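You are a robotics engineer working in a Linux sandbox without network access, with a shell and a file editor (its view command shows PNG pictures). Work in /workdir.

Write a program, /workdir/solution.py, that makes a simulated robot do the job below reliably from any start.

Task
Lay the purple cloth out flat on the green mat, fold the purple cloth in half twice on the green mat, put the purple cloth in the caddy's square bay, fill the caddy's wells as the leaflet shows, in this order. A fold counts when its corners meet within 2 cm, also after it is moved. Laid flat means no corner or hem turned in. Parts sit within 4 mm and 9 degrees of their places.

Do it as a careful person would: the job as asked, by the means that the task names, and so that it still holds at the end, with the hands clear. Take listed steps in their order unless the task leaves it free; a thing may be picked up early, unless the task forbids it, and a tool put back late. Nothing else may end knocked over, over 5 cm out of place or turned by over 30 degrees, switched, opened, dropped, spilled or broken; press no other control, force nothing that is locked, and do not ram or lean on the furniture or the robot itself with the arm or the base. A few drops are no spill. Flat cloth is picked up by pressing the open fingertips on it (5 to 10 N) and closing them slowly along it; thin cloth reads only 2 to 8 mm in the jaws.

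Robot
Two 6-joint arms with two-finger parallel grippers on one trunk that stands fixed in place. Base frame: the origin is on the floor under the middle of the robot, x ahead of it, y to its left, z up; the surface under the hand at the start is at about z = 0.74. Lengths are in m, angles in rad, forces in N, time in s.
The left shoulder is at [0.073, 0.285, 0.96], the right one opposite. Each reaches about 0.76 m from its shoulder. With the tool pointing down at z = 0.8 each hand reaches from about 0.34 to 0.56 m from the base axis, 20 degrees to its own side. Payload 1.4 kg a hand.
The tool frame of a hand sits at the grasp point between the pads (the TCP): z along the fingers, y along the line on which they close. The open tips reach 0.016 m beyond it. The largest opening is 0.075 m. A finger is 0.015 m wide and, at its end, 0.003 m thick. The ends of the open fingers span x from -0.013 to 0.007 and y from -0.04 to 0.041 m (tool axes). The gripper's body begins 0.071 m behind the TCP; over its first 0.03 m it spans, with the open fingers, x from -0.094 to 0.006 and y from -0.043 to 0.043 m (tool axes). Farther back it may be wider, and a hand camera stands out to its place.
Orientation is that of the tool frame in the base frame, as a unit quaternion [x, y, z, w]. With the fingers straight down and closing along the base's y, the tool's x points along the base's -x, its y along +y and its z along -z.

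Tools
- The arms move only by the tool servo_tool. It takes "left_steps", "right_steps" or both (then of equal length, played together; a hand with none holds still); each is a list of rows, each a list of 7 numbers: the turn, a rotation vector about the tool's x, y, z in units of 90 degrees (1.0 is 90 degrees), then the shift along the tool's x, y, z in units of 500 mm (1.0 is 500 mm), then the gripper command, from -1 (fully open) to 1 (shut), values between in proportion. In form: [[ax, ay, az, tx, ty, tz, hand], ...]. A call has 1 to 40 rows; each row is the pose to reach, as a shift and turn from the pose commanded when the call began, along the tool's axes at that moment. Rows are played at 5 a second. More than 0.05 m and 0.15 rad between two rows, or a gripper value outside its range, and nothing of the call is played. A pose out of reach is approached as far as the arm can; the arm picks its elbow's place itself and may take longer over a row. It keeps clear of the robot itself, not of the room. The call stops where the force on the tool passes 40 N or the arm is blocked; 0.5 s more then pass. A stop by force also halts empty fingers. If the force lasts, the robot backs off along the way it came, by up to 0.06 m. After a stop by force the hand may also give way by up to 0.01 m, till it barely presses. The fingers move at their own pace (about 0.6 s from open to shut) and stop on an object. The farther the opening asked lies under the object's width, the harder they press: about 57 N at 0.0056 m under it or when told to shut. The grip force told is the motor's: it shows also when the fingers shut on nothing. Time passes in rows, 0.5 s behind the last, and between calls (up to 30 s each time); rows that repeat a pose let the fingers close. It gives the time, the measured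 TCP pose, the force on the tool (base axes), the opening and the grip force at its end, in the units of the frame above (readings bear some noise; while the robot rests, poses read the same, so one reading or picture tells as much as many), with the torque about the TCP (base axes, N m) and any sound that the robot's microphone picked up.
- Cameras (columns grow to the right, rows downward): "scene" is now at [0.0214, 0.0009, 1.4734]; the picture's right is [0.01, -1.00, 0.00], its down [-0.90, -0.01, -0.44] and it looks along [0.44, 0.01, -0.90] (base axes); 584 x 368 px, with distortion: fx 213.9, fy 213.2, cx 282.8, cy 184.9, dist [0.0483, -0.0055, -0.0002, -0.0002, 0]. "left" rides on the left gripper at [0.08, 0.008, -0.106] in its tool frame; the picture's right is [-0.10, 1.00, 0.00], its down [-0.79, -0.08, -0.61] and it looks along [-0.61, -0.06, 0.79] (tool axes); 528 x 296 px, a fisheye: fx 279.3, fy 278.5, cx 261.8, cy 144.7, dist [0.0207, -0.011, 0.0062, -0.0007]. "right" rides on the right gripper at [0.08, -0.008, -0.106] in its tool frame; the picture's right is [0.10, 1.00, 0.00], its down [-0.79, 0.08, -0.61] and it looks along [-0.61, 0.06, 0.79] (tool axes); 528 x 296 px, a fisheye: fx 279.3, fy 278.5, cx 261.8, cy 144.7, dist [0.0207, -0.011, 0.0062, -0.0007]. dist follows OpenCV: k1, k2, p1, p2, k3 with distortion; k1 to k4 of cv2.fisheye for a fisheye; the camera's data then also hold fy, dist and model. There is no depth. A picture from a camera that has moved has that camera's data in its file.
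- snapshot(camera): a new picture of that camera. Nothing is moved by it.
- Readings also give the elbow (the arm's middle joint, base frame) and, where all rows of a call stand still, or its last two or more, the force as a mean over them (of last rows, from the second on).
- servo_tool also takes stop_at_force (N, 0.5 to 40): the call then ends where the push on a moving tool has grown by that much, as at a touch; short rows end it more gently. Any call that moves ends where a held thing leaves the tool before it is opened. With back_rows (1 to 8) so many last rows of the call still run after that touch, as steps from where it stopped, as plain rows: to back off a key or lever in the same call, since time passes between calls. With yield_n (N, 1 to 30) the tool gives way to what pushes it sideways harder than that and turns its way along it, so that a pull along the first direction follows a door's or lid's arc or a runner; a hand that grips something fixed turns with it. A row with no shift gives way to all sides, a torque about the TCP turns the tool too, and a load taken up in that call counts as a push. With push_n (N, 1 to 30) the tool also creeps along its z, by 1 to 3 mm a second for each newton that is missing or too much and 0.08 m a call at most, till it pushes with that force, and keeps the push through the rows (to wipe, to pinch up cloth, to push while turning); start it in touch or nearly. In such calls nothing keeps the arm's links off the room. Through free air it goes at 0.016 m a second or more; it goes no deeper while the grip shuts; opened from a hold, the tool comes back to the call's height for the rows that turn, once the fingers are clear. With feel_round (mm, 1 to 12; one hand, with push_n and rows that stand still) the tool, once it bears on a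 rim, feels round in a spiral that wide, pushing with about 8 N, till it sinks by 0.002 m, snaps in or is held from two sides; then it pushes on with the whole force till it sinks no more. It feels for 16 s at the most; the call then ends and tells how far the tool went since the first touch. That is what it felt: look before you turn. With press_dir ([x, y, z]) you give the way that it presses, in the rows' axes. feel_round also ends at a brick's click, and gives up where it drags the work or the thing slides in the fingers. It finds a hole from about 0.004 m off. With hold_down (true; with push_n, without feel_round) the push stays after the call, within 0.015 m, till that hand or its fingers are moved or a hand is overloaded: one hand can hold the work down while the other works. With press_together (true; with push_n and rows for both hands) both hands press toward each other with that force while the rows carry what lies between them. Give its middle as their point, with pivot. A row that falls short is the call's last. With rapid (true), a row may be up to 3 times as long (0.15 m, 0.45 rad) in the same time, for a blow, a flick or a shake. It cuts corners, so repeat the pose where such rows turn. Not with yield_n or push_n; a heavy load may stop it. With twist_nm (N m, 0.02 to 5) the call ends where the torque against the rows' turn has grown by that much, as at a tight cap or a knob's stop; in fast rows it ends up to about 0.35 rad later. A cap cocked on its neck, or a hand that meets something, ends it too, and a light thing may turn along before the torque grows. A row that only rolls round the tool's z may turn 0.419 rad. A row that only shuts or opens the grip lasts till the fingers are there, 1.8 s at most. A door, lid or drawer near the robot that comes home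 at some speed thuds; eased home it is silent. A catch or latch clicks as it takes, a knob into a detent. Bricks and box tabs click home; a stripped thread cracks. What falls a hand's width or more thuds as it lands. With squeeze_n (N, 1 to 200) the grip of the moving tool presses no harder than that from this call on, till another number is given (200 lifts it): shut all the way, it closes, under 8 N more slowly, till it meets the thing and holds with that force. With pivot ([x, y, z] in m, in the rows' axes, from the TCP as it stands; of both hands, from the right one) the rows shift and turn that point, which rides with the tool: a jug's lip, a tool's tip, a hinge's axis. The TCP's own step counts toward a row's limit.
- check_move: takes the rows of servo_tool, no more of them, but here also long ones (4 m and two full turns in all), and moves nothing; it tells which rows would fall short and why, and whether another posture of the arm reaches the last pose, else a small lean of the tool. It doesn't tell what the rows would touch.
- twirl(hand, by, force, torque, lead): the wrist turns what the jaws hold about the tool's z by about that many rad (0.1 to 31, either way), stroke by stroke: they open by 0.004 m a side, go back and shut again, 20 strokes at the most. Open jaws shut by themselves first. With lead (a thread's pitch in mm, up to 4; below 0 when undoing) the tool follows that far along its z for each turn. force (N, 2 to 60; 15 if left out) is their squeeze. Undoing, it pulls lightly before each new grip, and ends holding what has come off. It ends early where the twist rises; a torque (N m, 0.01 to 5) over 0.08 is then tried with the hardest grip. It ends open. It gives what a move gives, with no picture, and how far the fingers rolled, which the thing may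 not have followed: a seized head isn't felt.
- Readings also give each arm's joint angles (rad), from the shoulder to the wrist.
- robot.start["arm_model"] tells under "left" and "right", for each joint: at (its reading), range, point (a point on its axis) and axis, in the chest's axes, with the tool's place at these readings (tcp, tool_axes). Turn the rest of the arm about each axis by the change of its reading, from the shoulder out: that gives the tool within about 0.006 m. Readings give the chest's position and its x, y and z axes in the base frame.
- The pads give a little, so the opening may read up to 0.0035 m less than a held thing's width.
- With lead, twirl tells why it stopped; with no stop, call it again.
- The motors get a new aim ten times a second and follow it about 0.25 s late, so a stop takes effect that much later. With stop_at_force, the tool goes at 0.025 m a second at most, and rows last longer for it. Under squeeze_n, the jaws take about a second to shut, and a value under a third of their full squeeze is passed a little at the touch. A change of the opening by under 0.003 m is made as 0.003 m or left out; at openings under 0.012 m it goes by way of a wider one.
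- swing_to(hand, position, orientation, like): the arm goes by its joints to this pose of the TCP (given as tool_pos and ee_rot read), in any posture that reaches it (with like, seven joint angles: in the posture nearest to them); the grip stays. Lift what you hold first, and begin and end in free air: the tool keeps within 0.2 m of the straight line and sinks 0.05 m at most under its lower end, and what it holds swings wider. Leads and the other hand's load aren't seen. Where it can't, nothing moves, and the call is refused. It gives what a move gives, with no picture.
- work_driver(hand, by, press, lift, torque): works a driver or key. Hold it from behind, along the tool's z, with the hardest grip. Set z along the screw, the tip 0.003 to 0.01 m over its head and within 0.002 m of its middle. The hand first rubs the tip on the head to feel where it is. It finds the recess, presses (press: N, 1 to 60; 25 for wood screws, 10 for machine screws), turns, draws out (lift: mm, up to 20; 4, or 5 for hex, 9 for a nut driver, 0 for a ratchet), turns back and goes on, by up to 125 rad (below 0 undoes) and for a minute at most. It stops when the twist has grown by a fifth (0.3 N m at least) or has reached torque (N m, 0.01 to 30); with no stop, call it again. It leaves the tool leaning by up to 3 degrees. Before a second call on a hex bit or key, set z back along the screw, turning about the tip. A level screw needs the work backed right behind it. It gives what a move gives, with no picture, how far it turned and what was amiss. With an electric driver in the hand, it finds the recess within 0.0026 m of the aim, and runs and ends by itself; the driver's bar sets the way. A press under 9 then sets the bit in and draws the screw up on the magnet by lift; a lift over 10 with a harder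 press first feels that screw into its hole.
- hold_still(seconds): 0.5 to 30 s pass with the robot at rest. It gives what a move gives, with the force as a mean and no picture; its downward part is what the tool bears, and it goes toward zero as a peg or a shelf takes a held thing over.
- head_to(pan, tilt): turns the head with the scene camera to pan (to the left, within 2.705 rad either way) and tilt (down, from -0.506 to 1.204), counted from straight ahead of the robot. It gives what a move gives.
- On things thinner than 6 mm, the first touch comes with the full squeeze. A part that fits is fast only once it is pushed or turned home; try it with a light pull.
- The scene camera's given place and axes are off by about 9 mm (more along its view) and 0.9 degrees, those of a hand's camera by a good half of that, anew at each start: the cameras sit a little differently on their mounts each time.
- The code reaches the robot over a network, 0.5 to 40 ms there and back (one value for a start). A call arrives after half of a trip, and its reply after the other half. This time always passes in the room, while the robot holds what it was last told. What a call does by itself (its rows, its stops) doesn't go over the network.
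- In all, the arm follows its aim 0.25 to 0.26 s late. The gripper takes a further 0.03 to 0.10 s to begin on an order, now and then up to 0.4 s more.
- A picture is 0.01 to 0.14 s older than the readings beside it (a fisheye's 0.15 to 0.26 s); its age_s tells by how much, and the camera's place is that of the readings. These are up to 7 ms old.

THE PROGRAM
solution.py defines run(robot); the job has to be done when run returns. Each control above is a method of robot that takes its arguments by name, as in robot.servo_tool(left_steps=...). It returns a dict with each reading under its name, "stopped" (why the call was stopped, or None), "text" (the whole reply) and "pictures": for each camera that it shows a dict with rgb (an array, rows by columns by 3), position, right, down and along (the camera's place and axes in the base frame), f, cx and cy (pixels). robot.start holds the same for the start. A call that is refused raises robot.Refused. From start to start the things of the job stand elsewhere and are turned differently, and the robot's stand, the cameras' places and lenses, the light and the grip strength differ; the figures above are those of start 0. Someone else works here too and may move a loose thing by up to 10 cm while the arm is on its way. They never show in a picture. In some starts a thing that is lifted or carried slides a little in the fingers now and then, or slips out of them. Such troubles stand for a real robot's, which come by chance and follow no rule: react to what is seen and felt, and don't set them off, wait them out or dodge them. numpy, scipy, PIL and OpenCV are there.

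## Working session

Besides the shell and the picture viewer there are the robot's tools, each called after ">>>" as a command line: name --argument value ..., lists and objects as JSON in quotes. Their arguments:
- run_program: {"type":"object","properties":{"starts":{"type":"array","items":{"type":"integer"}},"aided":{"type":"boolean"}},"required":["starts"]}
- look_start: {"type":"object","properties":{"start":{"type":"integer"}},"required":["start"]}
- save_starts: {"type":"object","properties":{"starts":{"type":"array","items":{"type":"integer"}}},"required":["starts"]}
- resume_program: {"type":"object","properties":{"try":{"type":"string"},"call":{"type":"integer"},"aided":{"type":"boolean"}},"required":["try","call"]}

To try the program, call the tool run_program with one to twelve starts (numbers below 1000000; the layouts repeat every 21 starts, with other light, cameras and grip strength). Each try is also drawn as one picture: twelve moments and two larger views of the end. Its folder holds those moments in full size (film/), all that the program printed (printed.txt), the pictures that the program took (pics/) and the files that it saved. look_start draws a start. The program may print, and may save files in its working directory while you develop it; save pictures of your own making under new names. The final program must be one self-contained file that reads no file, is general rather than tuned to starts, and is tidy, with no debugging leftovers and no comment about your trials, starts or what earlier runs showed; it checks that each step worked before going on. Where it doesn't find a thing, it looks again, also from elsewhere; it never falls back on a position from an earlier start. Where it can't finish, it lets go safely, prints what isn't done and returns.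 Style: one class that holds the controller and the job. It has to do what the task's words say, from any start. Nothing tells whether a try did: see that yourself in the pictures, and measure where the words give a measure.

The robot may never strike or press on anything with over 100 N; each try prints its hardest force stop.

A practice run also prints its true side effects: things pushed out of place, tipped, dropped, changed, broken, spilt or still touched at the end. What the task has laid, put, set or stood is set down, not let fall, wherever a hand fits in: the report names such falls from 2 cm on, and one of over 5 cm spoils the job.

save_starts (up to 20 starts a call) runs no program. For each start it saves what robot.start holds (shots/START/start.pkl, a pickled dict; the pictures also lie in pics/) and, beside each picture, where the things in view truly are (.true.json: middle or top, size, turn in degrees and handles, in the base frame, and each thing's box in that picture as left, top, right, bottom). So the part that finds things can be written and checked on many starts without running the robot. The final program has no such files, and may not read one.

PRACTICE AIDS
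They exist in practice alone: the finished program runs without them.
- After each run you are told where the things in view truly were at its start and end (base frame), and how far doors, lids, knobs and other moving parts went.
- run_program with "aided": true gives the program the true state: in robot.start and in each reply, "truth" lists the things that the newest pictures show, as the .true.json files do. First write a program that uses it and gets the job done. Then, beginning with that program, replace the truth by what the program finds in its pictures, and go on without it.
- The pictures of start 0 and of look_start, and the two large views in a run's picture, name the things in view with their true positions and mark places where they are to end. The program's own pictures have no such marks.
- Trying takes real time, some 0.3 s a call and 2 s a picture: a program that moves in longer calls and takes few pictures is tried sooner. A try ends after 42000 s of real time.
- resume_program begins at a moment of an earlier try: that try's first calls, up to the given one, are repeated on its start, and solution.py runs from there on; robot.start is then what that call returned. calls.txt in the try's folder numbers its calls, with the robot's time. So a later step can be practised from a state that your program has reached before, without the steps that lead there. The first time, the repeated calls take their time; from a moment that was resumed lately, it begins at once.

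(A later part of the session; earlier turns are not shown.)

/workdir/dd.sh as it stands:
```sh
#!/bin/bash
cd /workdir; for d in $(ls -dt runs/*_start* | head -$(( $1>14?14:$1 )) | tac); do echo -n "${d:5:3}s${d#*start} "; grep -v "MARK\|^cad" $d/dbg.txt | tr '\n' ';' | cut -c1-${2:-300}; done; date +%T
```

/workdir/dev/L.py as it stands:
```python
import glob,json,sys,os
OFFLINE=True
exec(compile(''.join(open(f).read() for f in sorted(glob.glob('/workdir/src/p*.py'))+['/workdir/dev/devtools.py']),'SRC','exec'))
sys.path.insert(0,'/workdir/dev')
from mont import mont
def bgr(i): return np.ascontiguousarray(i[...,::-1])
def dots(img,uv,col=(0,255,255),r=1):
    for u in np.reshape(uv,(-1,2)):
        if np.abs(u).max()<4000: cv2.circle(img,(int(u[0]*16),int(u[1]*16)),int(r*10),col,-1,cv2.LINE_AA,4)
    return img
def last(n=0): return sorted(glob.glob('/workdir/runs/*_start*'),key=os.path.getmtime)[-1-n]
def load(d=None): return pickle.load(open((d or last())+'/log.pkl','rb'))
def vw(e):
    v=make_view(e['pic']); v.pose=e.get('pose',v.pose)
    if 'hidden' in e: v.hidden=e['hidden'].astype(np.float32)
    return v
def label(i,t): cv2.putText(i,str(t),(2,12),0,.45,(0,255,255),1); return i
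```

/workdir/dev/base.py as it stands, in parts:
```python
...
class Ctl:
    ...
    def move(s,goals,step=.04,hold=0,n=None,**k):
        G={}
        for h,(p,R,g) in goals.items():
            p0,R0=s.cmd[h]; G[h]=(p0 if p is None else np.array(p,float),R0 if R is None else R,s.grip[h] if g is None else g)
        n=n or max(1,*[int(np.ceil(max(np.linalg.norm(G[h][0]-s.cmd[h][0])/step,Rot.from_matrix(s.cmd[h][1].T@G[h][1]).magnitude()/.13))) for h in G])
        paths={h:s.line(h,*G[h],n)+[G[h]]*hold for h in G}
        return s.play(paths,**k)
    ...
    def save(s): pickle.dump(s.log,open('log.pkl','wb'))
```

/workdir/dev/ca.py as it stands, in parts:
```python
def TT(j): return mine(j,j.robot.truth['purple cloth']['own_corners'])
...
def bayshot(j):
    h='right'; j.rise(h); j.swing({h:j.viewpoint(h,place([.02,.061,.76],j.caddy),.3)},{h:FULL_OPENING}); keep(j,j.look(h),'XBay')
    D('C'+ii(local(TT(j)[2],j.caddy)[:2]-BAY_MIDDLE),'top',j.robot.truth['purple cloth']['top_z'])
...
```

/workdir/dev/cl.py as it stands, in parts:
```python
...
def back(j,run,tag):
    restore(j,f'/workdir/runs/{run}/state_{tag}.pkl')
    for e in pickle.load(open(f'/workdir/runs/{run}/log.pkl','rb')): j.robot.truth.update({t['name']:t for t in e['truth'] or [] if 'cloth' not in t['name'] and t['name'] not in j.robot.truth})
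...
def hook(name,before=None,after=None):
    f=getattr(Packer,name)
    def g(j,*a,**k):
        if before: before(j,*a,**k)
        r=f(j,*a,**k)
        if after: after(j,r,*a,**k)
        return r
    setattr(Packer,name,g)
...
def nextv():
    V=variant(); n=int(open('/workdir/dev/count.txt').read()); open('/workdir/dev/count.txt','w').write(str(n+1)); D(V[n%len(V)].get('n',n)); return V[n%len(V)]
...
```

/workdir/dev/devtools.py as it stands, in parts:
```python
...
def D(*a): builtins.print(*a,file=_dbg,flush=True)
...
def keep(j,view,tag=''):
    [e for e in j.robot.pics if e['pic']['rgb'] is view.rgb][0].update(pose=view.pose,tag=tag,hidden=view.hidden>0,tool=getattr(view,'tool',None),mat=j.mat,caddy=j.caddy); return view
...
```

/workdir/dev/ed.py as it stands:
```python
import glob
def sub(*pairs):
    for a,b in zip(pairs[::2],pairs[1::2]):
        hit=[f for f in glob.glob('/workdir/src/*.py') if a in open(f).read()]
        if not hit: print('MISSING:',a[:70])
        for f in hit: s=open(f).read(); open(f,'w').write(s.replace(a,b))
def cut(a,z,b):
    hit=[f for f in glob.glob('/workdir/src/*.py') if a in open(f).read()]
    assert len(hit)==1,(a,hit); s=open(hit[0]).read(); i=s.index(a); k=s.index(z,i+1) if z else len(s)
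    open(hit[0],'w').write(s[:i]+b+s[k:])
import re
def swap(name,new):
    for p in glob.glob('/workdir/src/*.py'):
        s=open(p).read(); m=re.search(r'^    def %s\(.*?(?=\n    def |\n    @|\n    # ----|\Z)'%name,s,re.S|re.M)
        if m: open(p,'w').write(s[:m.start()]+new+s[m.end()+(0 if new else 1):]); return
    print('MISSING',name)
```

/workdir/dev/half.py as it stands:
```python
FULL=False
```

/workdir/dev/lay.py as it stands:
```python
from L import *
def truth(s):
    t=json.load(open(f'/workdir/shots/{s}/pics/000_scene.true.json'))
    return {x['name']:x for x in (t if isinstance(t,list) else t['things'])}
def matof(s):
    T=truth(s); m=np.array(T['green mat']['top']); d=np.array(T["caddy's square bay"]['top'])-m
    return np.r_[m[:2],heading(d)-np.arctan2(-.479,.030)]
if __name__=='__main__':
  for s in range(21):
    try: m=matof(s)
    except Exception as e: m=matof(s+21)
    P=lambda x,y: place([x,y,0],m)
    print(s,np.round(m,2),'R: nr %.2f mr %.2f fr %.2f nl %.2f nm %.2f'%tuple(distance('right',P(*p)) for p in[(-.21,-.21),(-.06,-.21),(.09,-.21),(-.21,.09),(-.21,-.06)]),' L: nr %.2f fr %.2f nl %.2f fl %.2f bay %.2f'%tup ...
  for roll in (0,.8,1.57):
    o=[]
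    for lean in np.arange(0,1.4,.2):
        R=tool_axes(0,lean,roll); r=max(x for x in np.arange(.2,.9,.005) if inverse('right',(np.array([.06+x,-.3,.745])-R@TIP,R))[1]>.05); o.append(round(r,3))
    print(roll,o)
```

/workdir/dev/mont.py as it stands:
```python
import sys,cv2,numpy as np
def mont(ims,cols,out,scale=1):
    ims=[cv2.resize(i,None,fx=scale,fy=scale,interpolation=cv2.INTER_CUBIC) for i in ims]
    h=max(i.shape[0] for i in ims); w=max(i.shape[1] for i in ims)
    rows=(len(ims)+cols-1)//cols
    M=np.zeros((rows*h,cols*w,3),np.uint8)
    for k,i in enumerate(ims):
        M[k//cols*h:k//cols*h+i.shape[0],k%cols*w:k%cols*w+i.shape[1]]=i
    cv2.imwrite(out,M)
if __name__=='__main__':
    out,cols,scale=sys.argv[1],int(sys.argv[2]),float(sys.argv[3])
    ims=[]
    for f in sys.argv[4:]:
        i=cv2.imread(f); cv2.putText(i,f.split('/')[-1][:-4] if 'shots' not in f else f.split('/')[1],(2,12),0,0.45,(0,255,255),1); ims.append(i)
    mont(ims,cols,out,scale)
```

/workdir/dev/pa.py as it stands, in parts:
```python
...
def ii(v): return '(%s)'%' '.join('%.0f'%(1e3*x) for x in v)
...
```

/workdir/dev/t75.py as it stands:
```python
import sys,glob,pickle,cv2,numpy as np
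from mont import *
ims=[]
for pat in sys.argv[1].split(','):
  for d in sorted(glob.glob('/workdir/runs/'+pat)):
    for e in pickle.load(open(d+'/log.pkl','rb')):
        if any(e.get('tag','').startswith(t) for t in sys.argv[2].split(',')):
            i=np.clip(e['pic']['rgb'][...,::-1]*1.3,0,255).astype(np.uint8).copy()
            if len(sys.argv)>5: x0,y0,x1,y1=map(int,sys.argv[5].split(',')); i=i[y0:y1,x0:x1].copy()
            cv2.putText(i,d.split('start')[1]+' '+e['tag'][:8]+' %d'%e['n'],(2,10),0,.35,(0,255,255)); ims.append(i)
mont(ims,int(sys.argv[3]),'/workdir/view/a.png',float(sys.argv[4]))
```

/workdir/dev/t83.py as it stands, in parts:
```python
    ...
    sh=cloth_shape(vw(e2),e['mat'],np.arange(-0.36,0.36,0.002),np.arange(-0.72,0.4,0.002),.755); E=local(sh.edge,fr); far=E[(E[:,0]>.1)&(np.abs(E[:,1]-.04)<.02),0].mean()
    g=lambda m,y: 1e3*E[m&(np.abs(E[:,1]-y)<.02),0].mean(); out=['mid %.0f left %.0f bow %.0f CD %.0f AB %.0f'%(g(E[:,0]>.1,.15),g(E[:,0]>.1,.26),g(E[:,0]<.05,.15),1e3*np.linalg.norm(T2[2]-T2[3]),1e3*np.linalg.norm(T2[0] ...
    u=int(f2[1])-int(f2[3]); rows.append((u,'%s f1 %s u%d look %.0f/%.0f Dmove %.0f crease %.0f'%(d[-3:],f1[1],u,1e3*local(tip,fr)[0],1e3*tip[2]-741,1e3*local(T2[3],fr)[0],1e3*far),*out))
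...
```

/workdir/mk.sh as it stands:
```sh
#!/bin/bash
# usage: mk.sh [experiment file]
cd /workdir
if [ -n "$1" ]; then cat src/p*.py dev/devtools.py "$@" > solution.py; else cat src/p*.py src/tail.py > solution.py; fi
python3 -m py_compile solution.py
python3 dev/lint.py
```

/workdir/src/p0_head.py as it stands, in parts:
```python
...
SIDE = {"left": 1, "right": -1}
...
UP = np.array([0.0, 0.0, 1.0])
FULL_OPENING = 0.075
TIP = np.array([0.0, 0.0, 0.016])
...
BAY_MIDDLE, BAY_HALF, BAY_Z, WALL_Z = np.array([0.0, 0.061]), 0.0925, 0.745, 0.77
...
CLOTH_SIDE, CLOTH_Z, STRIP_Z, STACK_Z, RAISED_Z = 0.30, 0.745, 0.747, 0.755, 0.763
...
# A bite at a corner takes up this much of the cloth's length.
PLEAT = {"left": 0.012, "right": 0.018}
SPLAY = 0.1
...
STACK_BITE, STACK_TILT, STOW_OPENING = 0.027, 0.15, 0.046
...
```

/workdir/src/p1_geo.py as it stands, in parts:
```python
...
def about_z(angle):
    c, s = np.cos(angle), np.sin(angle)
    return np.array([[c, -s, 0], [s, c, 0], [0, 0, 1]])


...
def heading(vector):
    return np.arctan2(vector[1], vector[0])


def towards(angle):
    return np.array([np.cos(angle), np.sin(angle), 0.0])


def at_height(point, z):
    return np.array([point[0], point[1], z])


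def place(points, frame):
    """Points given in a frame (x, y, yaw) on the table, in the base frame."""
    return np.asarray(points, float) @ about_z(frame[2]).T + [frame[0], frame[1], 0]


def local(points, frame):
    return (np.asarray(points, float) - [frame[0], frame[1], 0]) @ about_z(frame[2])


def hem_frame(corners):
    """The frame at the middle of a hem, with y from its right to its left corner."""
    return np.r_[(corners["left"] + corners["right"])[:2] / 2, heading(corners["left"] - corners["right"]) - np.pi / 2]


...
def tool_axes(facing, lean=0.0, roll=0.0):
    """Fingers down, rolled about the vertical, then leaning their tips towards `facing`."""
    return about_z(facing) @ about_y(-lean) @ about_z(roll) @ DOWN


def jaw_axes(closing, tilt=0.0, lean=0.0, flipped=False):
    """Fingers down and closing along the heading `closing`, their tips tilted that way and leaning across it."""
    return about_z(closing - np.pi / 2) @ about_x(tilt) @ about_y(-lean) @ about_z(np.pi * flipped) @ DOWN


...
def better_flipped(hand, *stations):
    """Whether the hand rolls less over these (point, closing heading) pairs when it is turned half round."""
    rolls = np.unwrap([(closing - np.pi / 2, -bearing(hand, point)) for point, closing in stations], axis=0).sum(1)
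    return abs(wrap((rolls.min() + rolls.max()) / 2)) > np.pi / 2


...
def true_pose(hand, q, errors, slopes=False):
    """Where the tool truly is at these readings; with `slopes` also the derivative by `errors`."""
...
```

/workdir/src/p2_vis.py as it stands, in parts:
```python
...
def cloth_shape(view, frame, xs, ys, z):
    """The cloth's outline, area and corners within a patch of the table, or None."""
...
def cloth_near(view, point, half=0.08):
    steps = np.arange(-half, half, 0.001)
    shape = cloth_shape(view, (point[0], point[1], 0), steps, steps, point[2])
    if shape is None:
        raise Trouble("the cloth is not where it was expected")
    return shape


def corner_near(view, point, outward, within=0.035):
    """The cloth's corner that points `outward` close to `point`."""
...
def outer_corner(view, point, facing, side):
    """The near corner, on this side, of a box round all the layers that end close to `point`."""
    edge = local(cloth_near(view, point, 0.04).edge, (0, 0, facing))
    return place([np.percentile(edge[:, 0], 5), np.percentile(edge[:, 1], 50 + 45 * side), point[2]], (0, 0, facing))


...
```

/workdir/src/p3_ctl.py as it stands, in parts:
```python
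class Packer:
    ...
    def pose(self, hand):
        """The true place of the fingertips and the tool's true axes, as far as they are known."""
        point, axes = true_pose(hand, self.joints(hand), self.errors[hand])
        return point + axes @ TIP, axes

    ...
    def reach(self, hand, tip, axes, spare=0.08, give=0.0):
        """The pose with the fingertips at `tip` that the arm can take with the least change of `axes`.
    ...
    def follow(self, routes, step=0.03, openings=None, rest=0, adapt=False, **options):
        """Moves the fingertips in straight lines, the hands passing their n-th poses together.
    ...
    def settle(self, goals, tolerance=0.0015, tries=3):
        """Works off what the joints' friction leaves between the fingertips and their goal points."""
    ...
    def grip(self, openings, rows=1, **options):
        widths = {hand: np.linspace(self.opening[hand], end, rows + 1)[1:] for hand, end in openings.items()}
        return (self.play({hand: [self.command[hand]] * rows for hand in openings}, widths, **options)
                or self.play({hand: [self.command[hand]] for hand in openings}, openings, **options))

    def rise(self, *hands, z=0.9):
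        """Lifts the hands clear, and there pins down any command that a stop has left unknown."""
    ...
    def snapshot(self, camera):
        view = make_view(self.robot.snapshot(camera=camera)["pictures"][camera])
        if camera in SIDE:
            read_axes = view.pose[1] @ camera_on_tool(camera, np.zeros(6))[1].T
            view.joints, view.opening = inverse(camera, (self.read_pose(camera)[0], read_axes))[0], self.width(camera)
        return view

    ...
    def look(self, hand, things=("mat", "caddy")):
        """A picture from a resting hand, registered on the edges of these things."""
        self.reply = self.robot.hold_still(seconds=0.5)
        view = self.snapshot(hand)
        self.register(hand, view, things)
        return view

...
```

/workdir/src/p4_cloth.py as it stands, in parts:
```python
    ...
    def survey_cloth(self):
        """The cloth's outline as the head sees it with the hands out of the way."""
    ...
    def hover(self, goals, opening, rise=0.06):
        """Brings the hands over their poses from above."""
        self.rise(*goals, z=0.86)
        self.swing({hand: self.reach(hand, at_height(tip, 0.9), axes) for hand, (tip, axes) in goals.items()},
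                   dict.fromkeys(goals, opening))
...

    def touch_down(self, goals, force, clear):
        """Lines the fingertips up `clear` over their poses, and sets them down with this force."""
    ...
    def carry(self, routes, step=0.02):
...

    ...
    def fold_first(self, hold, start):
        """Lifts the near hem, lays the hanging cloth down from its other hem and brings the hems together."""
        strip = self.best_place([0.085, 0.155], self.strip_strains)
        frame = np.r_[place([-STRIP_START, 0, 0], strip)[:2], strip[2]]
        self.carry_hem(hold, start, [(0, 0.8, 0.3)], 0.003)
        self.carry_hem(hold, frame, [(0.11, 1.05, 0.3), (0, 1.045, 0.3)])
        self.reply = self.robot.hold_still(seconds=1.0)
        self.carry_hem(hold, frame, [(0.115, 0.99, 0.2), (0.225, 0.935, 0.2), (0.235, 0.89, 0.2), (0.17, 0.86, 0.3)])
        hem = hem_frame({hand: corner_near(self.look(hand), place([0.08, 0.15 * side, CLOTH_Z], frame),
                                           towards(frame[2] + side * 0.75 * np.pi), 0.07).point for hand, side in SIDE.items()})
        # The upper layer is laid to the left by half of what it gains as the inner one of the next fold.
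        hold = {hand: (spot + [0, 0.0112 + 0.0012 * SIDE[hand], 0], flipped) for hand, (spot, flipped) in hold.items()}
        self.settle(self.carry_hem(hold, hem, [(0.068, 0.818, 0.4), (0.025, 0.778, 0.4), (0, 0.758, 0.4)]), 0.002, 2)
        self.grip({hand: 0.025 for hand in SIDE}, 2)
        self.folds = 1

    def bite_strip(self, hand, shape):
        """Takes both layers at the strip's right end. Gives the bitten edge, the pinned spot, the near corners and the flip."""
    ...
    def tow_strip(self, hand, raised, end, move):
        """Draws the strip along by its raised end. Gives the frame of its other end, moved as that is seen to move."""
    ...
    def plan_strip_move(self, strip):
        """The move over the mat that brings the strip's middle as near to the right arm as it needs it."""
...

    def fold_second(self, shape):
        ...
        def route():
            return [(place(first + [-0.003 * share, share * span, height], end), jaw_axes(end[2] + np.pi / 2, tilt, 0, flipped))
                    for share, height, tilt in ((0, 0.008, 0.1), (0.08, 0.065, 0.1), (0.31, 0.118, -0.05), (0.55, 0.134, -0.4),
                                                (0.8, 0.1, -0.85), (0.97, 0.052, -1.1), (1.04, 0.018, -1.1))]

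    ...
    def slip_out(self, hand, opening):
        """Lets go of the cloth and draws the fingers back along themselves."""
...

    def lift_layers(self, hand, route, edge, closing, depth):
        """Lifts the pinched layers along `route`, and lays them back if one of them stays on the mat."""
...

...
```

```bash
cd /workdir/dev && sed -i 's/,out\[-1\]\]/,*out[-1:]]/' t83.py && python3 t83.py '17[234]_*'
```

```text
165 f1 -2 u-76 look 129/116 Dmove 0 crease 142 mid 140 left 145 bow -13 CD 299 AB 298 15/16
163 f1 -4 u-25 look 89/108 Dmove 0 crease 126 mid 129 left 144 bow -18 CD 283 AB 300 9/17
166 f1 5 u-24 look 100/113 Dmove 0 crease 137 mid 140 left 143 bow -16 CD 300 AB 298 14/14
156 f1 20 u-10 look 98/121 Dmove 0 crease 143 mid 147 left 146 bow -14 CD 300 AB 295 25/17
161 f1 -6 u-10 look 123/115 Dmove 0 crease 141 mid 140 left 143 bow -16 CD 300 AB 290 23/20
153 f1 0 u-6 look 132/116 Dmove 0 crease 142 mid 142 left 146 bow -13 CD 299 AB 296 16/17
158 f1 7 u-4 look 114/115 Dmove 0 crease 145 mid 146 left 145 bow -15 CD 299 AB 297 24/16
160 f1 4 u-1 look 127/117 Dmove 0 crease 145 mid 146 left 146 bow -14 CD 300 AB 297 22/14
159 f1 -1 u0 look 127/116 Dmove 0 crease 140 mid 139 left 143 bow -16 CD 300 AB 295 17/18
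151 f1 10 u1 look 112/109 Dmove 0 crease 146 mid 147 left 143 bow -16 CD 300 AB 297 22/16
155 f1 1 u3 look 130/121 Dmove 0 crease 145 mid 146 left 144 bow -16 CD 301 AB 288 27/17
164 f1 10 u3 look 110/121 Dmove 0 crease 144 mid 141 left 142 bow -14 CD 298 AB 297 17/14
168 f1 1 u3 look 126/114 Dmove 0 crease 143 mid 140 left 143 bow -15 CD 300 AB 296
149 f1 2 u5 look 84/114 Dmove -1 crease 142 mid 145 left 145 bow -14 CD 300 AB 296 24/16
154 f1 7 u5 look 130/111 Dmove 0 crease 145 mid 141 left 143 bow -14 CD 301 AB 296 18/17
157 f1 2 u5 look 132/124 Dmove 0 crease 145 mid 147 left 144 bow -14 CD 298 AB 286 25/17
152 f1 -3 u9 look 93/116 Dmove 0 crease 139 mid 142 left 144 bow -15 CD 299 AB 295 18/15
153 f1 5 u9 look 127/115 Dmove 0 crease 146 mid 147 left 147 bow -14 CD 300 AB 297 24/18
150 f1 9 u11 look 126/119 Dmove 0 crease 148 mid 146 left 144 bow -15 CD 300 AB 293 21/14
167 f1 3 u12 look 141/115 Dmove 0 crease 143 mid 138 left 143 bow -14 CD 299 AB 298 13/16
154 f1 8 u13 look 102/108 Dmove 0 crease 145 mid 147 left 143 bow -16 CD 301 AB 291 23/17
159 f1 9 u13 look 128/117 Dmove 0 crease 147 mid 146 left 144 bow -16 CD 300 AB 298 22/17
152 f1 10 u31 look 133/112 Dmove 0 crease 151 mid 147 left 145 bow -16 CD 300 AB 296 23/17
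```

```bash
cd /workdir/dev && cat > t84.py <<'E'
from lay import *
import re,sys
rows=[]
for d in sorted(sum([glob.glob('/workdir/runs/'+p) for p in sys.argv[1].split(',')],[])):
    L=load(d); e1=[x for x in L if x.get('tag')=='Xc1']; e2=[x for x in L if x.get('tag')=='Xc2']
    if not e1 or not e2: continue
    e1,e3,e2=e1[-1],e2[1 if len(e2)>1 else 0],e2[0]; s=int(d.split('start')[1])%21
    try: tm=matof(s)
    except Exception: tm=matof(s+21)
    cc=lambda e: place(local([x for x in e['truth'] if x['name']=='purple cloth'][0]['own_corners'],tm),e['mat'])
    T1,T2=cc(e1),cc(e2); f1=np.r_[T1[3,:2],heading(T1[2]-T1[3])-np.pi/2]
    sh=cloth_shape(vw(e1),e1['mat'],np.arange(-0.36,0.36,0.002),np.arange(-0.72,0.4,0.002),.755); E=local(sh.edge,f1); cr=1e3*E[(E[:,0]>.1)&(np.abs(E[:,1]-.04)<.02),0].mean()
    lag=np.load(d+'/lag.npy'); lag=lag[lag[:,0]>0]; eb=[e for e in L if e.get('tag','').startswith('bite_strip') and e['n']<e2['n']][-1]; k=np.linalg.norm(lag[:,-3:]-eb['reply']['left_tool_pos'],axis=1).argmin()
    err=pickle.load(open(d+'/state_%d.pkl'%e2['n'],'rb'))['errors']['left']; P=[true_pose('left',r[8:14],err) for r in lag[k+1:k+30]]; P=[(p+R@TIP,R) for p,R in P]
    i=next(i for i,p in enumerate(P) if p[0][2]>.83); b=P[i-1]; low=[m for m in range(i,len(P)) if P[m][0][2]<.775 and P[m][1][2,2]>-.7]; r=P[low[-1]]
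    def ang(R):
        R=about_z(-f1[2])@R; x=R[:,0]*np.sign(R[0,0]); return np.degrees(np.arctan2(x[1],x[0])),np.degrees(np.arcsin(x[2]))
    g=lambda v: 1e3*(v@about_z(f1[2]))[:2]
    el=[e for e in L if e.get('tag','').startswith('left_behind') and e['n']<e2['n']][-1]
    rows.append([int(d.split('/')[-1][:3]),int(d.split('start')[1]),*g(T1[0]-T1[3]),*g(T1[1]-T1[2]),cr,*ang(b[1]),*ang(r[1]),*g(b[0]-T1[3]),1e3*el['reply']['left_gripper_width'],*g(r[0]-T2[2]),1e3*r[0][2]-741,np.linalg.norm(g(T2[2]-T1[2])),*g(T2[0]-r[0]),*g(T2[3]-r[0]),*g(T2[1]-T2[2])])
np.save('rows.npy',rows)
E
python3 t84.py '15[89]_*,167_*,17[234]_*' && python3 - <<'E'
import numpy as np
R=np.load('/workdir/dev/rows.npy'); N='run st ADx ADy BCx BCy crease byaw broll ryaw rroll bx by w rx ry rz tow Ax Ay Dx Dy Bx By'.split()
ok=np.abs(R[:,20]+55)<30; R=R[ok]; print(len(R)); print(' '.join('%s %.0f±%.1f'%(n,R[:,i].mean(),R[:,i].std()) for i,n in enumerate(N) if i>1))
X=R[:,2:18]; X=np.c_[X,R[:,0]>170]; NN=N[2:18]+['new']
for t in range(18,24):
    y=R[:,t]; sel=[]
    for _ in range(4):
        def res(s): A=np.c_[np.ones(len(y)),X[:,s]]; c=np.linalg.lstsq(A,y,rcond=None)[0]; return (y-A@c).std(),c
        b=min((i for i in range(X.shape[1]) if i not in sel),key=lambda i:res(sel+[i])[0]); sel.append(b); print(N[t] if len(sel)==1 else '',NN[b],'%.1f'%res(sel)[0],end=' ')
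    print(np.round(res(sel)[1][1:],2))
E
```

```text
48
ADx 3±7.2 ADy 10±3.0 BCx 2±4.2 BCy 6±3.8 crease 141±4.5 byaw -1±0.8 broll 1±3.1 ryaw 1±3.9 rroll 0±1.9 bx 59±3.2 by 33±3.6 w 5±1.0 rx 57±2.3 ry -16±5.7 rz 24±1.0 tow 101±65.0 Ax -57±10.8 Ay 24±8.0 Dx -54±3.9 Dy 21±5.3 Bx 2±3.9 By 5±4.8
Ax crease 7.1  rx 6.4  ryaw 6.1  rroll 5.8 [ 2.07 -1.07 -1.03  1.43]
Ay ry 5.7  crease 5.5  ryaw 5.3  rx 5.2 [-0.71  0.58 -0.43 -0.55]
Dx bx 3.5  rx 3.3  crease 3.2  broll 3.1 [-0.42 -0.54 -0.21  0.24]
Dy by 4.6  BCy 4.2  ADy 4.0  crease 3.9 [ 1.07  0.49 -0.48 -0.26]
Bx BCx 0.9  bx 0.9  ryaw 0.9  ry 0.8 [ 0.89 -0.12  0.11 -0.06]
By BCy 2.9  ry 2.4  tow 2.1  new 1.9 [ 0.69  0.42  0.02 -1.97]
```

```bash
cd /workdir && cat > dev/e64.py <<'E'
def fold2(j,shape,V):
    hand='left'; edge,start,ends,flipped=j.bite_strip(hand,shape)
    strip=hem_frame(ends); end=np.r_[ends['left'][:2],strip[2]]
    first,span=local(start,end),.0035-2*local(start,strip)[1]
    def R(st): return [(place(first+[-.003*s+sum(x),s*span,h],end),jaw_axes(end[2]+np.pi/2,t,0,flipped)) for s,h,t,*x in st]
    def log(t):
        v=keep(j,j.look(hand),'L'+t); T=local(TT(j),end); tip=local(j.pose(hand)[0],end)
        D(t,'A'+ii(T[0]-tip),'D'+ii(T[3]-tip),'T'+ii(tip-[0,0,.741]))
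        if V.get('side'): keep(j,j.snapshot('right'),'R'+t)
    UPS=((0,.008,.1),(.08,.065,.1),(.31,.118,-.05))
    j.lift_layers(hand,R(UPS),edge,strip[2]+np.pi/2,.024); move=j.plan_strip_move(strip)
    if move.any(): end=j.tow_strip(hand,R(UPS)[2],end,move)
    j.folds=2
    if V.get('side'):
        t=place([-.12,-.1,.80],end); j.hover({'right':j.reach('right',t,tool_axes(end[2]+1.2,1.0,1.4))},FULL_OPENING,rise=.02)
    log('up')
    for st in V['st']: j.carry({hand:R(st)}); log('s')
    j.settle({hand:R(st)[-1][0]},.002,2); j.grip({hand:.03},3); log('o')
    j.slip_out(hand,.03); log('out')
def experiment(j):
    V=nextv(); globals().update(V.get('G',{})); back(j,*V['at']); j.folds=1
    fold2(j,j.survey_cloth(),V); j.survey_cloth()
E
sed -i "/^hook('slip_out'/d" dev/e60.py
./mk.sh dev/cl.py dev/pa.py dev/ca.py dev/half.py dev/e64.py; echo 0 > dev/count.txt; echo "[dict(at=('174_start152',114),st=[[(.55,.134,-.4)],[(.8,.1,-.85)],[(.97,.052,-1.1)],[(1.04,.018,-1.1)]])]" > dev/variant.txt
```

```text
(no output)
```

>>> resume_program --try "174_start152" --call 114 --aided true

```text
start 152: the program ran to its end; ended at 259 s after 64 calls; force stops 0; side effects: none; picture: runs/177_start152/film.png
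truly, at the start (base frame, m): purple cloth middle [0.496, 0.03, 0.749], its own corners [[0.598, -0.005, 0.762], [0.313, 0.033, 0.766], [0.369, 0.036, 0.748], [0.652, 0.101, 0.743]], 43% lying open; green mat top [0.483, 0.324, 0.741], turned -77.0 degrees; caddy's square bay top [0.616, -0.136, 0.745], turned -77.0 degrees; wax tin middle [0.434, -0.325, 0.76], turned 78.0 degrees; chrome paste tin middle [0.519, -0.397, 0.76], turned 119.0 degrees; alloy polish bottle middle [0.332, -0.085, 0.782], turned -128.0 degrees; touch-up paint bottle middle [0.457, -0.171, 0.77], turned 120.0 degrees; visor spray bottle middle [0.402, -0.161, 0.785], turned -155.0 degrees; saddle soap bottle middle [0.453, -0.089, 0.78], turned -150.0 degrees; spoke brush middle [0.43, -0.229, 0.777], turned -91.0 degrees; caddy middle [0.63, -0.196, 0.755], turned -77.0 degrees
truly, at the end (base frame, m):
```

```bash
cd /workdir && ./dd.sh 1 900; cd dev; python3 t75.py '177_*' 'L,left_b' 4 1.2 100,0,430,200
```

```text
177s152 0;@2 A-3/9 B2/6;tow133(-9 -112)-4deg;up A(-66 13 12) D(-53 1 15) T(57 -208 118);s A(-63 26 9) D(-52 14 12) T(60 -133 135);s A(-57 35 -8) D(-48 23 2) T(58 -76 99);s A(-51 35 -26) D(-49 21 -7) T(59 -37 54);s A(-54 23 -2) D(-52 15 3) T(61 -20 21);o A(-55 26 -9) D(-56 15 -4) T(58 -24 25);out A(-58 -10 -27) D(-57 -20 -21) T(59 12 43);@59 A1/7 B0/5 D1/-4 M11;
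02:15:32
```

View /workdir/view/a.png

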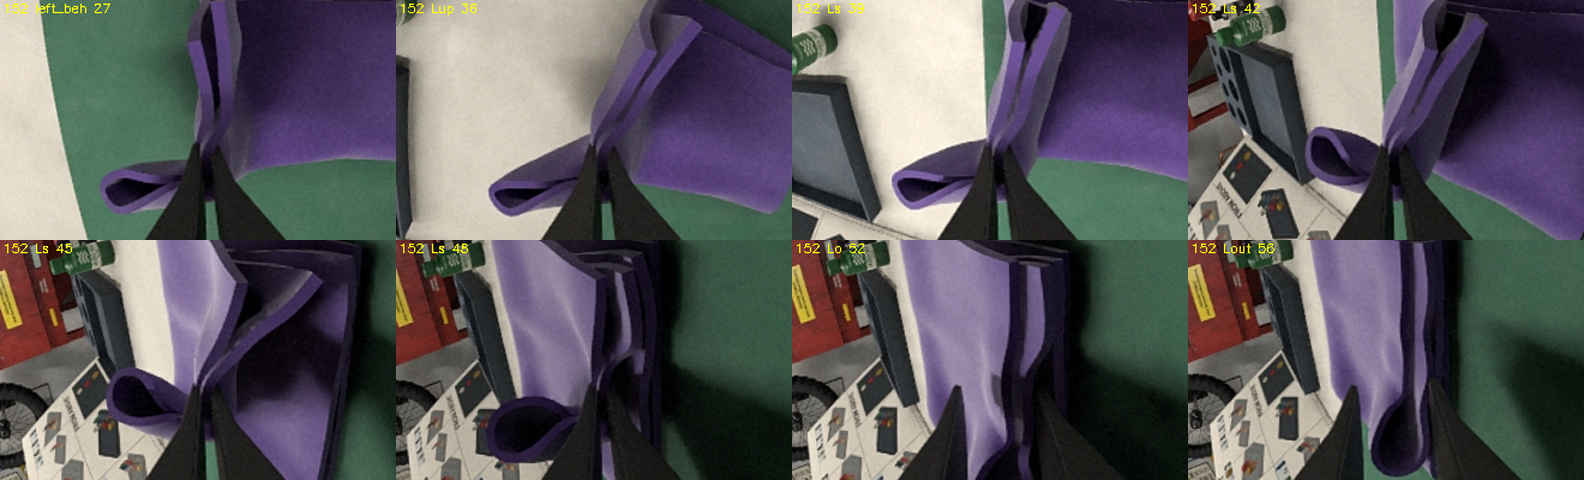

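```bash
cd /workdir && python3 - <<'E'
import sys; sys.path.insert(0,'dev')
from ed import *
sub('''            return [(place(first + [-0.003 * share, share * span, height], end), jaw_axes(end[2] + np.pi / 2, tilt, 0, flipped))
                    for share, height, tilt in ((0, 0.008, 0.1), (0.08, 0.065, 0.1), (0.31, 0.118, -0.05), (0.55, 0.134, -0.4),
                                                (0.8, 0.1, -0.85), (0.97, 0.052, -1.1), (1.04, 0.018, -1.1))]''',
'''            # It ends sideways, which draws the drooping corners out to their full length.
            return [(place(first + [aside, share * span, height], end), jaw_axes(end[2] + np.pi / 2, tilt, 0, flipped))
                    for aside, share, height, tilt in ((0, 0, 0.008, 0.1), (0, 0.1, 0.065, 0.1), (0, 0.31, 0.118, -0.05),
                                                       (0, 0.55, 0.134, -0.4), (-0.008, 0.8, 0.1, -0.85), (-0.026, 0.97, 0.055, -1.1),
                                                       (-0.014, 1.03, 0.026, -1.1), (0, 1.04, 0.018, -1.1))]''',
'PLEAT = {"left": 0.012, "right": 0.018}','PLEAT = {"left": 0.011, "right": 0.022}')
E
cat > dev/e65.py <<'E'
def step(j,t):
    j.snapshot('scene'); T=TT(j); T=T-T[2]
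    if t: d=np.round(1e3*(T-j.T9)@about_z(j.mat[2])).astype(int); D(t,*['%d/%d'%tuple(d[i,:2]) for i in(0,1,3)])
    j.T9=T
hook('bite',before=lambda j,*a: j.folds==2 and step(j,''),after=lambda j,*a: j.folds==2 and step(j,'b'))
def _so(j,h,o):
    if o==STOW_OPENING:
        step(j,'t'); p,R=j.pose(h); g=p+.012*towards(j.caddy[2]+np.pi/2); j.follow({h:[(g,R)]},.006); j.settle({h:g},.003,1); step(j,'p')
hook('slip_out',before=_so)
E
sed -i "/^_en=edge_near/,\$d" dev/e60.py
./mk.sh dev/cl.py dev/pa.py dev/ca.py dev/half.py dev/e60.py dev/e65.py; echo 0 > dev/count.txt; echo "[dict(at=('174_start152',114),folds=1)]" > dev/variant.txt
```

```text
NO ATTR pt 2179
```

>>> resume_program --try "174_start152" --call 114 --aided true

```text
start 152: the program ran to its end; ended at 288 s after 74 calls; force stops 0; side effects: none; picture: runs/178_start152/film.png
truly, at the start (base frame, m): purple cloth middle [0.496, 0.03, 0.749], its own corners [[0.598, -0.005, 0.762], [0.313, 0.033, 0.766], [0.369, 0.036, 0.748], [0.652, 0.101, 0.743]], 43% lying open; green mat top [0.483, 0.324, 0.741], turned -77.0 degrees; caddy's square bay top [0.616, -0.136, 0.745], turned -77.0 degrees; wax tin middle [0.434, -0.325, 0.76], turned 78.0 degrees; chrome paste tin middle [0.519, -0.397, 0.76], turned 119.0 degrees; alloy polish bottle middle [0.332, -0.085, 0.782], turned -128.0 degrees; touch-up paint bottle middle [0.457, -0.171, 0.77], turned 120.0 degrees; visor spray bottle middle [0.402, -0.161, 0.785], turned -155.0 degrees; saddle soap bottle middle [0.453, -0.089, 0.78], turned -150.0 degrees; spoke brush middle [0.43, -0.229, 0.777], turned -91.0 degrees; caddy middle [0.63, -0.196, 0.755], turned -77.0 degrees
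truly, at the end (base frame, m):
```

```bash
cd /workdir && ./dd.sh 1 900; cd dev; python3 t75.py '174_start162,174_start163' 'take_near,fold_first,Xc1' 5 0.7
```

```text
178s152 0;@2 A-3/9 B2/6;w8.7;tow133(-5 -120)-3deg;@39 A-6/-3 B3/-1 D6/-11 M14;w6.3;b 0/-1 0/-1 -3/-6;t -3/2 -3/0 -5/-6;p -1/0 0/0 0/0;r-0.4;@69 A-10/-1 B-1/-2 D-3/-22 M22;C(-86 69) 0.794;
02:21:52
```

View /workdir/view/a.png

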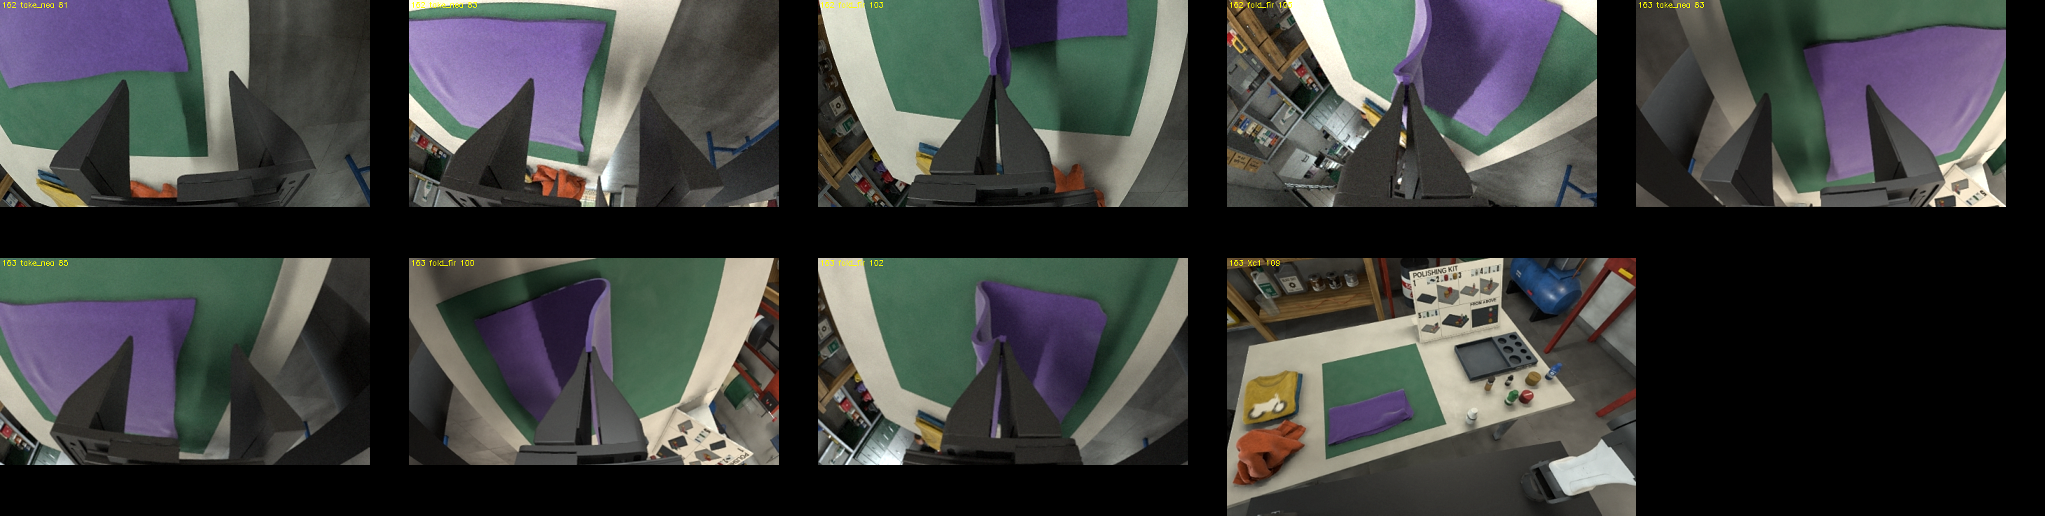

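```bash
cd /workdir && python3 - <<'E'
import sys; sys.path.insert(0,'dev')
from ed import *
sub('''        hem = hem_frame({hand: corner_near(self.look(hand), place([0.08, 0.15 * side, CLOTH_Z], frame),
                                           towards(frame[2] + side * 0.75 * np.pi), 0.07).point for hand, side in SIDE.items()})
''','''        hem = hem_frame({hand: outer_corner(self.look(hand), place([0.06, 0.15 * side, CLOTH_Z], frame), frame[2], side)
                         for hand, side in SIDE.items()})
''',
'''    edge = local(cloth_near(view, point, 0.04).edge, (0, 0, facing))
    return place([np.percentile(edge[:, 0], 5), np.percentile(edge[:, 1], 50 + 45 * side), point[2]], (0, 0, facing))
''','''    for half in (0.06, 0.04):
        edge = local(cloth_near(view, point, half).edge, (0, 0, facing))
        point = place([np.percentile(edge[:, 0], 5), np.percentile(edge[:, 1], 50 + 45 * side), point[2]], (0, 0, facing))
    return point
''')
E
cd dev; cat lay.py | head -20; cat > t85.py <<'E'
from lay import *
import sys
O={h:[] for h in SIDE}
for d in sorted(glob.glob('/workdir/runs/17[34]_*')):
    s=int(d.split('start')[1])%21
    try: tm=matof(s)
    except Exception: tm=matof(s+21)
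    for e in load(d):
        if e.get('tag','').startswith('fold_first'):
            h=e['cam']; T=place(local([x for x in e['truth'] if x['name']=='purple cloth'][0]['own_corners'],tm),e['mat']); f=heading(T[2]-T[3])-np.pi/2; t=at_height(T[2 if h=='left' else 3],CLOTH_Z); v=vw(e)
            a=outer_corner(v,t+.02*towards(f),f,SIDE[h])
            try: b=corner_near(v,t,towards(f+SIDE[h]*.75*np.pi),.07).point
            except Trouble: b=t*np.nan
            O[h].append(1e3*np.r_[((a-t)@about_z(f))[:2],((b-t)@about_z(f))[:2]])
for h in O: o=np.array(O[h]); print(h,np.nanmean(o,0).round(1),np.nanstd(o,0).round(1),o[np.abs(o[:,:2]-o[:,:2].mean(0)).max(1)>3].round().tolist())
E
python3 t85.py; cat > e66.py <<'E'
def experiment(j):
    V=nextv(); back(j,*V['at']); j.folds=2; s=j.survey_cloth(); h=V['h']; f=j.caddy[2] if h=='right' else j.mat[2]
    for x,y,z,dx,dy in V['S']:
        step(j,''); p=at_height(TT(j)[1]+about_z(f)@[x,y,0],z); pose=j.reach(h,p,jaw_axes(f+np.pi/2,0,0,better_flipped(h,(p,f+np.pi/2))),.15)
        j.hover({h:pose},V.get('o',0),.03); j.touch_down({h:pose},0,.018); F=j.reply[h+'_force'][2]; q=j.pose(h)[0]
        j.follow({h:[(p+about_z(f)@[dx,dy,0],pose[1])]},.006,adapt=True); keep(j,j.look(h),'Ls'); D('F%.0f z%.0f'%(F,1e3*q[2]),ii((j.pose(h)[0]-q)@about_z(f)))
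        j.rise(h,z=.82); step(j,'s')
    j.survey_cloth()
E
cd ..; sed -i '/^def _so/,$d' dev/e65.py; ./mk.sh dev/cl.py dev/pa.py dev/ca.py dev/half.py dev/e65.py dev/e66.py; echo 0 > dev/count.txt; echo "[dict(at=('178_start152',69),h='right',S=[(.03,-.07,z,0,.02) for z in (.770,.766,.762,.757)])]" > dev/variant.txt
```

```text
from L import *
def truth(s):
    t=json.load(open(f'/workdir/shots/{s}/pics/000_scene.true.json'))
    return {x['name']:x for x in (t if isinstance(t,list) else t['things'])}
def matof(s):
    T=truth(s); m=np.array(T['green mat']['top']); d=np.array(T["caddy's square bay"]['top'])-m
    return np.r_[m[:2],heading(d)-np.arctan2(-.479,.030)]
if __name__=='__main__':
  for s in range(21):
    try: m=matof(s)
    except Exception as e: m=matof(s+21)
    P=lambda x,y: place([x,y,0],m)
    print(s,np.round(m,2),'R: nr %.2f mr %.2f fr %.2f nl %.2f nm %.2f'%tuple(distance('right',P(*p)) for p in[(-.21,-.21),(-.06,-.21),(.09,-.21),(-.21,.09),(-.21,-.06)]),' L: nr %.2f fr %.2f nl %.2f fl %.2f bay %.2f'%tuple(distance('left',P(*p)) for p in[(-.21,-.21),(.09,-.21),(-.21,.09),(.09,.09),(.03,-.479)]),'Rbay %.2f'%distance('right',P(.03,-.479)), 'nl x %.2f'%P(-.21,.09)[0])
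  for roll in (0,.8,1.57):
    o=[]
    for lean in np.arange(0,1.4,.2):
        R=tool_axes(0,lean,roll); r=max(x for x in np.arange(.2,.9,.005) if inverse('right',(np.array([.06+x,-.3,.745])-R@TIP,R))[1]>.05); o.append(round(r,3))
    print(roll,o)
left [-2.1 -0.1 -0.  -0.3] [0.9 0.9 0.8 1.1] [[-3.0, 3.0, -1.0, 3.0]]
right [-3.5  0.5 -0.8  1.4] [1.8 3.2 2.5 1.2] [[-11.0, -14.0, -10.0, 3.0]]
```

>>> resume_program --try "178_start152" --call 183 --aided true

```text
start 152: the program ran to its end; ended at 340 s after 60 calls; force stops 0; side effects: none; picture: runs/179_start152/film.png
truly, at the start (base frame, m): purple cloth middle [0.496, 0.03, 0.749], its own corners [[0.598, -0.005, 0.762], [0.313, 0.033, 0.766], [0.369, 0.036, 0.748], [0.652, 0.101, 0.743]], 43% lying open; green mat top [0.483, 0.324, 0.741], turned -77.0 degrees; caddy's square bay top [0.616, -0.136, 0.745], turned -77.0 degrees; wax tin middle [0.434, -0.325, 0.76], turned 78.0 degrees; chrome paste tin middle [0.519, -0.397, 0.76], turned 119.0 degrees; alloy polish bottle middle [0.332, -0.085, 0.782], turned -128.0 degrees; touch-up paint bottle middle [0.457, -0.171, 0.77], turned 120.0 degrees; visor spray bottle middle [0.402, -0.161, 0.785], turned -155.0 degrees; saddle soap bottle middle [0.453, -0.089, 0.78], turned -150.0 degrees; spoke brush middle [0.43, -0.229, 0.777], turned -91.0 degrees; caddy middle [0.63, -0.196, 0.755], turned -77.0 degrees
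truly, at the end (base frame, m):
```

```bash
cd /workdir && ./dd.sh 1 900; tail -n 8 runs/178_start152/calls.txt | cut -c1-80
```

```text
179s152 0;@2 A-10/-1 B-1/-2 D-3/-22 M22;F1 z767 (-3 20 3);s 1/1 0/0 -1/1;F0 z763 (10 21 9);s 0/0 0/0 1/5;F1 z763 (3 17 0);s 2/7 0/0 2/7;F1 z760 (1 13 -0);s 0/4 0/1 1/3;@55 A-6/11 B0/-1 D-1/-6 M18;
02:29:51
181 277.9 s servo_tool
182 282.8 s servo_tool
183 282.9 s snapshot
184 285.5 s head_to
185 288.2 s servo_tool
186 288.3 s snapshot
187 288.3 s snapshot
188 288.4 s snapshot
```

```bash
cd /workdir/dev && cat > t86.py <<'E'
from lay import *
import sys
for d in sorted(sum([glob.glob('/workdir/runs/'+p) for p in sys.argv[1].split(',')],[])):
    s=int(d.split('start')[1])%21; o=[]; C0=None
    try: tm=matof(s)
    except Exception: tm=matof(s+21)
    for e in load(d):
        t=e.get('tag','')
        if t.startswith(('Xc1','left_behind','tow_strip','Xc2')):
            T=place(local([x for x in e['truth'] if x['name']=='purple cloth'][0]['own_corners'],tm),e['mat'])
            if C0 is None: f=heading(T[2]-T[3])-np.pi/2; C0=T[2]
            g=lambda v:1e3*v@about_z(f)
            o.append('%s%.0f'%(t[0],g(T[1]-T[2])[1]))
            if t[0]=='l': tip=e['tool'][0]+e['tool'][1]@TIP; o.append('(C%.0f w%.1f zA%.0f zD%.0f xA%.0f xD%.0f)'%(g(T[2]-C0)[1],1e3*e['reply']['left_gripper_width'],g(T[0]-tip)[2],g(T[3]-tip)[2],-np.linalg.norm(g(T[0]-tip)[:2]),-np.linalg.norm(g(T[3]-tip)[:2])))
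    print(d[-3:],*o)
E
python3 t86.py '17[34]_*,178_*'
```

```text
150 X3 l3 (C0 w4.0 zA15 zD8 xA-49 xD-54) t3 t1 X2 X2
151 X3 l3 (C0 w4.4 zA19 zD22 xA-46 xD-48) t3 t1 X1 X-3
152 X5 l-1 (C0 w4.8 zA11 zD15 xA-48 xD-52) t-1 t-3 X-3 X-10
153 X2 l-2 (C0 w4.3 zA29 zD11 xA-43 xD-52) X-2 X1
154 X-0 l0 (C0 w4.2 zA15 zD15 xA-46 xD-53) t0 t-6 X-6 X-9
155 X2 l2 (C0 w3.9 zA24 zD-21 xA-52 xD-41) t2 t4 X6 X2
156 X3 l4 (C-1 w4.2 zA16 zD25 xA-58 xD-44) t4 t5 X7 X6
157 X4 l4 (C0 w4.3 zA23 zD-17 xA-53 xD-47) t4 t5 X7 X6
158 X7 l7 (C0 w3.9 zA28 zD16 xA-50 xD-42) t7 t8 X9 X10
159 X3 l2 (C0 w8.0 zA27 zD16 xA-45 xD-51) X2 X1
160 X6 l3 (C0 w5.9 zA21 zD18 xA-51 xD-47) X3 X-0
152 X6 l4 (C0 w4.3 zA15 zD20 xA-65 xD-48) t4 t1 X1 X-2
153 X8 l5 (C0 w6.0 zA11 zD15 xA-58 xD-52) X6 X-2
154 X6 l3 (C0 w4.9 zA10 zD17 xA-51 xD-52) t3 t3 X4 X-1
159 X9 l-1 (C0 w4.2 zA19 zD17 xA-59 xD-53) X-1 X-2
161 X7 l6 (C0 w4.0 zA15 zD21 xA-64 xD-49) t6 t5 X6 X6
162
163 X24 l24 (C0 w4.0 zA-3 zD24 xA-85 xD-46) t24 t22 X23 X16
164 X8 l8 (C0 w5.9 zA20 zD-12 xA-54 xD-47) t8 t8 X9 X-1
165 X10 l1 (C0 w4.6 zA10 zD15 xA-65 xD-51) X1 X-2
166 X13 l13 (C0 w4.0 zA15 zD26 xA-71 xD-42) t13 t14 X15 X5
167 X15 l12 (C0 w4.5 zA8 zD17 xA-56 xD-46) X12 X11
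168 X6 l2 (C0 w4.3 zA21 zD22 xA-52 xD-47) t2 t0 X1 X-0
152 X6 l6 (C0 w7.9 zA6 zD15 xA-65 xD-51) t6 t-2 X-1 X-2
```

```bash
cd /workdir && sed -i 's/PLEAT = {"left": 0.011, "right": 0.022}/PLEAT = {"left": 0.013, "right": 0.023}/; s/(0, 0.1, 0.065, 0.1)/(0, 0.135, 0.065, 0.1)/' src/*.py && cat > dev/e67.py <<'E'
def _so(j,h,o):
    if o==STOW_OPENING:
        step(j,'t'); p,R=j.pose(h); C=lambda: D('C'+ii(local(TT(j)[2],j.caddy)-[*BAY_MIDDLE,.745])); C()
        for d in (.02,.035,.05):
            g=p+d*towards(j.caddy[2]+np.pi/2)-.008*UP; j.follow({h:[(g,R)]},.006); j.settle({h:g},.003,1); step(j,'p'); C(); keep(j,j.look(h),'Lp')
hook('slip_out',before=_so)
hook('stow',after=lambda j,*a: bayshot(j))
E
./mk.sh dev/cl.py dev/pa.py dev/ca.py dev/half.py dev/e60.py dev/e65.py dev/e67.py; echo 0 > dev/count.txt; echo "[dict(at=('178_start152',39),folds=2)]" > dev/variant.txt
```

```text
NO ATTR pt 2181
```

>>> resume_program --try "178_start152" --call 153 --aided true

```text
start 152: the program ran to its end; ended at 324 s after 70 calls; force stops 0; side effects: none; picture: runs/180_start152/film.png
truly, at the start (base frame, m): purple cloth middle [0.496, 0.03, 0.749], its own corners [[0.598, -0.005, 0.762], [0.313, 0.033, 0.766], [0.369, 0.036, 0.748], [0.652, 0.101, 0.743]], 43% lying open; green mat top [0.483, 0.324, 0.741], turned -77.0 degrees; caddy's square bay top [0.616, -0.136, 0.745], turned -77.0 degrees; wax tin middle [0.434, -0.325, 0.76], turned 78.0 degrees; chrome paste tin middle [0.519, -0.397, 0.76], turned 119.0 degrees; alloy polish bottle middle [0.332, -0.085, 0.782], turned -128.0 degrees; touch-up paint bottle middle [0.457, -0.171, 0.77], turned 120.0 degrees; visor spray bottle middle [0.402, -0.161, 0.785], turned -155.0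 degrees; saddle soap bottle middle [0.453, -0.089, 0.78], turned -150.0 degrees; spoke brush middle [0.43, -0.229, 0.777], turned -91.0 degrees; caddy middle [0.63, -0.196, 0.755], turned -77.0 degrees
truly, at the end (base frame, m):
```

```bash
cd /workdir && ./dd.sh 1 900; cd dev; python3 t75.py '180_*' 'Lp,XBay' 4 0.8
```

```text
180s152 0;@2 A-6/-3 B3/-1 D6/-11 M14;w4.2;b 0/-1 0/-1 -4/-6;w7.8;b -1/1 0/1 0/0;t 1/2 -2/-3 8/-2;C(-75 75 3);p 0/1 0/1 -2/1;C(-75 75 3);p 0/2 0/1 -2/7;C(-75 75 3);p 1/10 -1/6 1/11;C(-75 75 3);r-0.4;C(-74 76) top 0.79;@65 A-6/13 B0/7 D5/12 M14;C(-74 76) 0.79;
02:39:07
```

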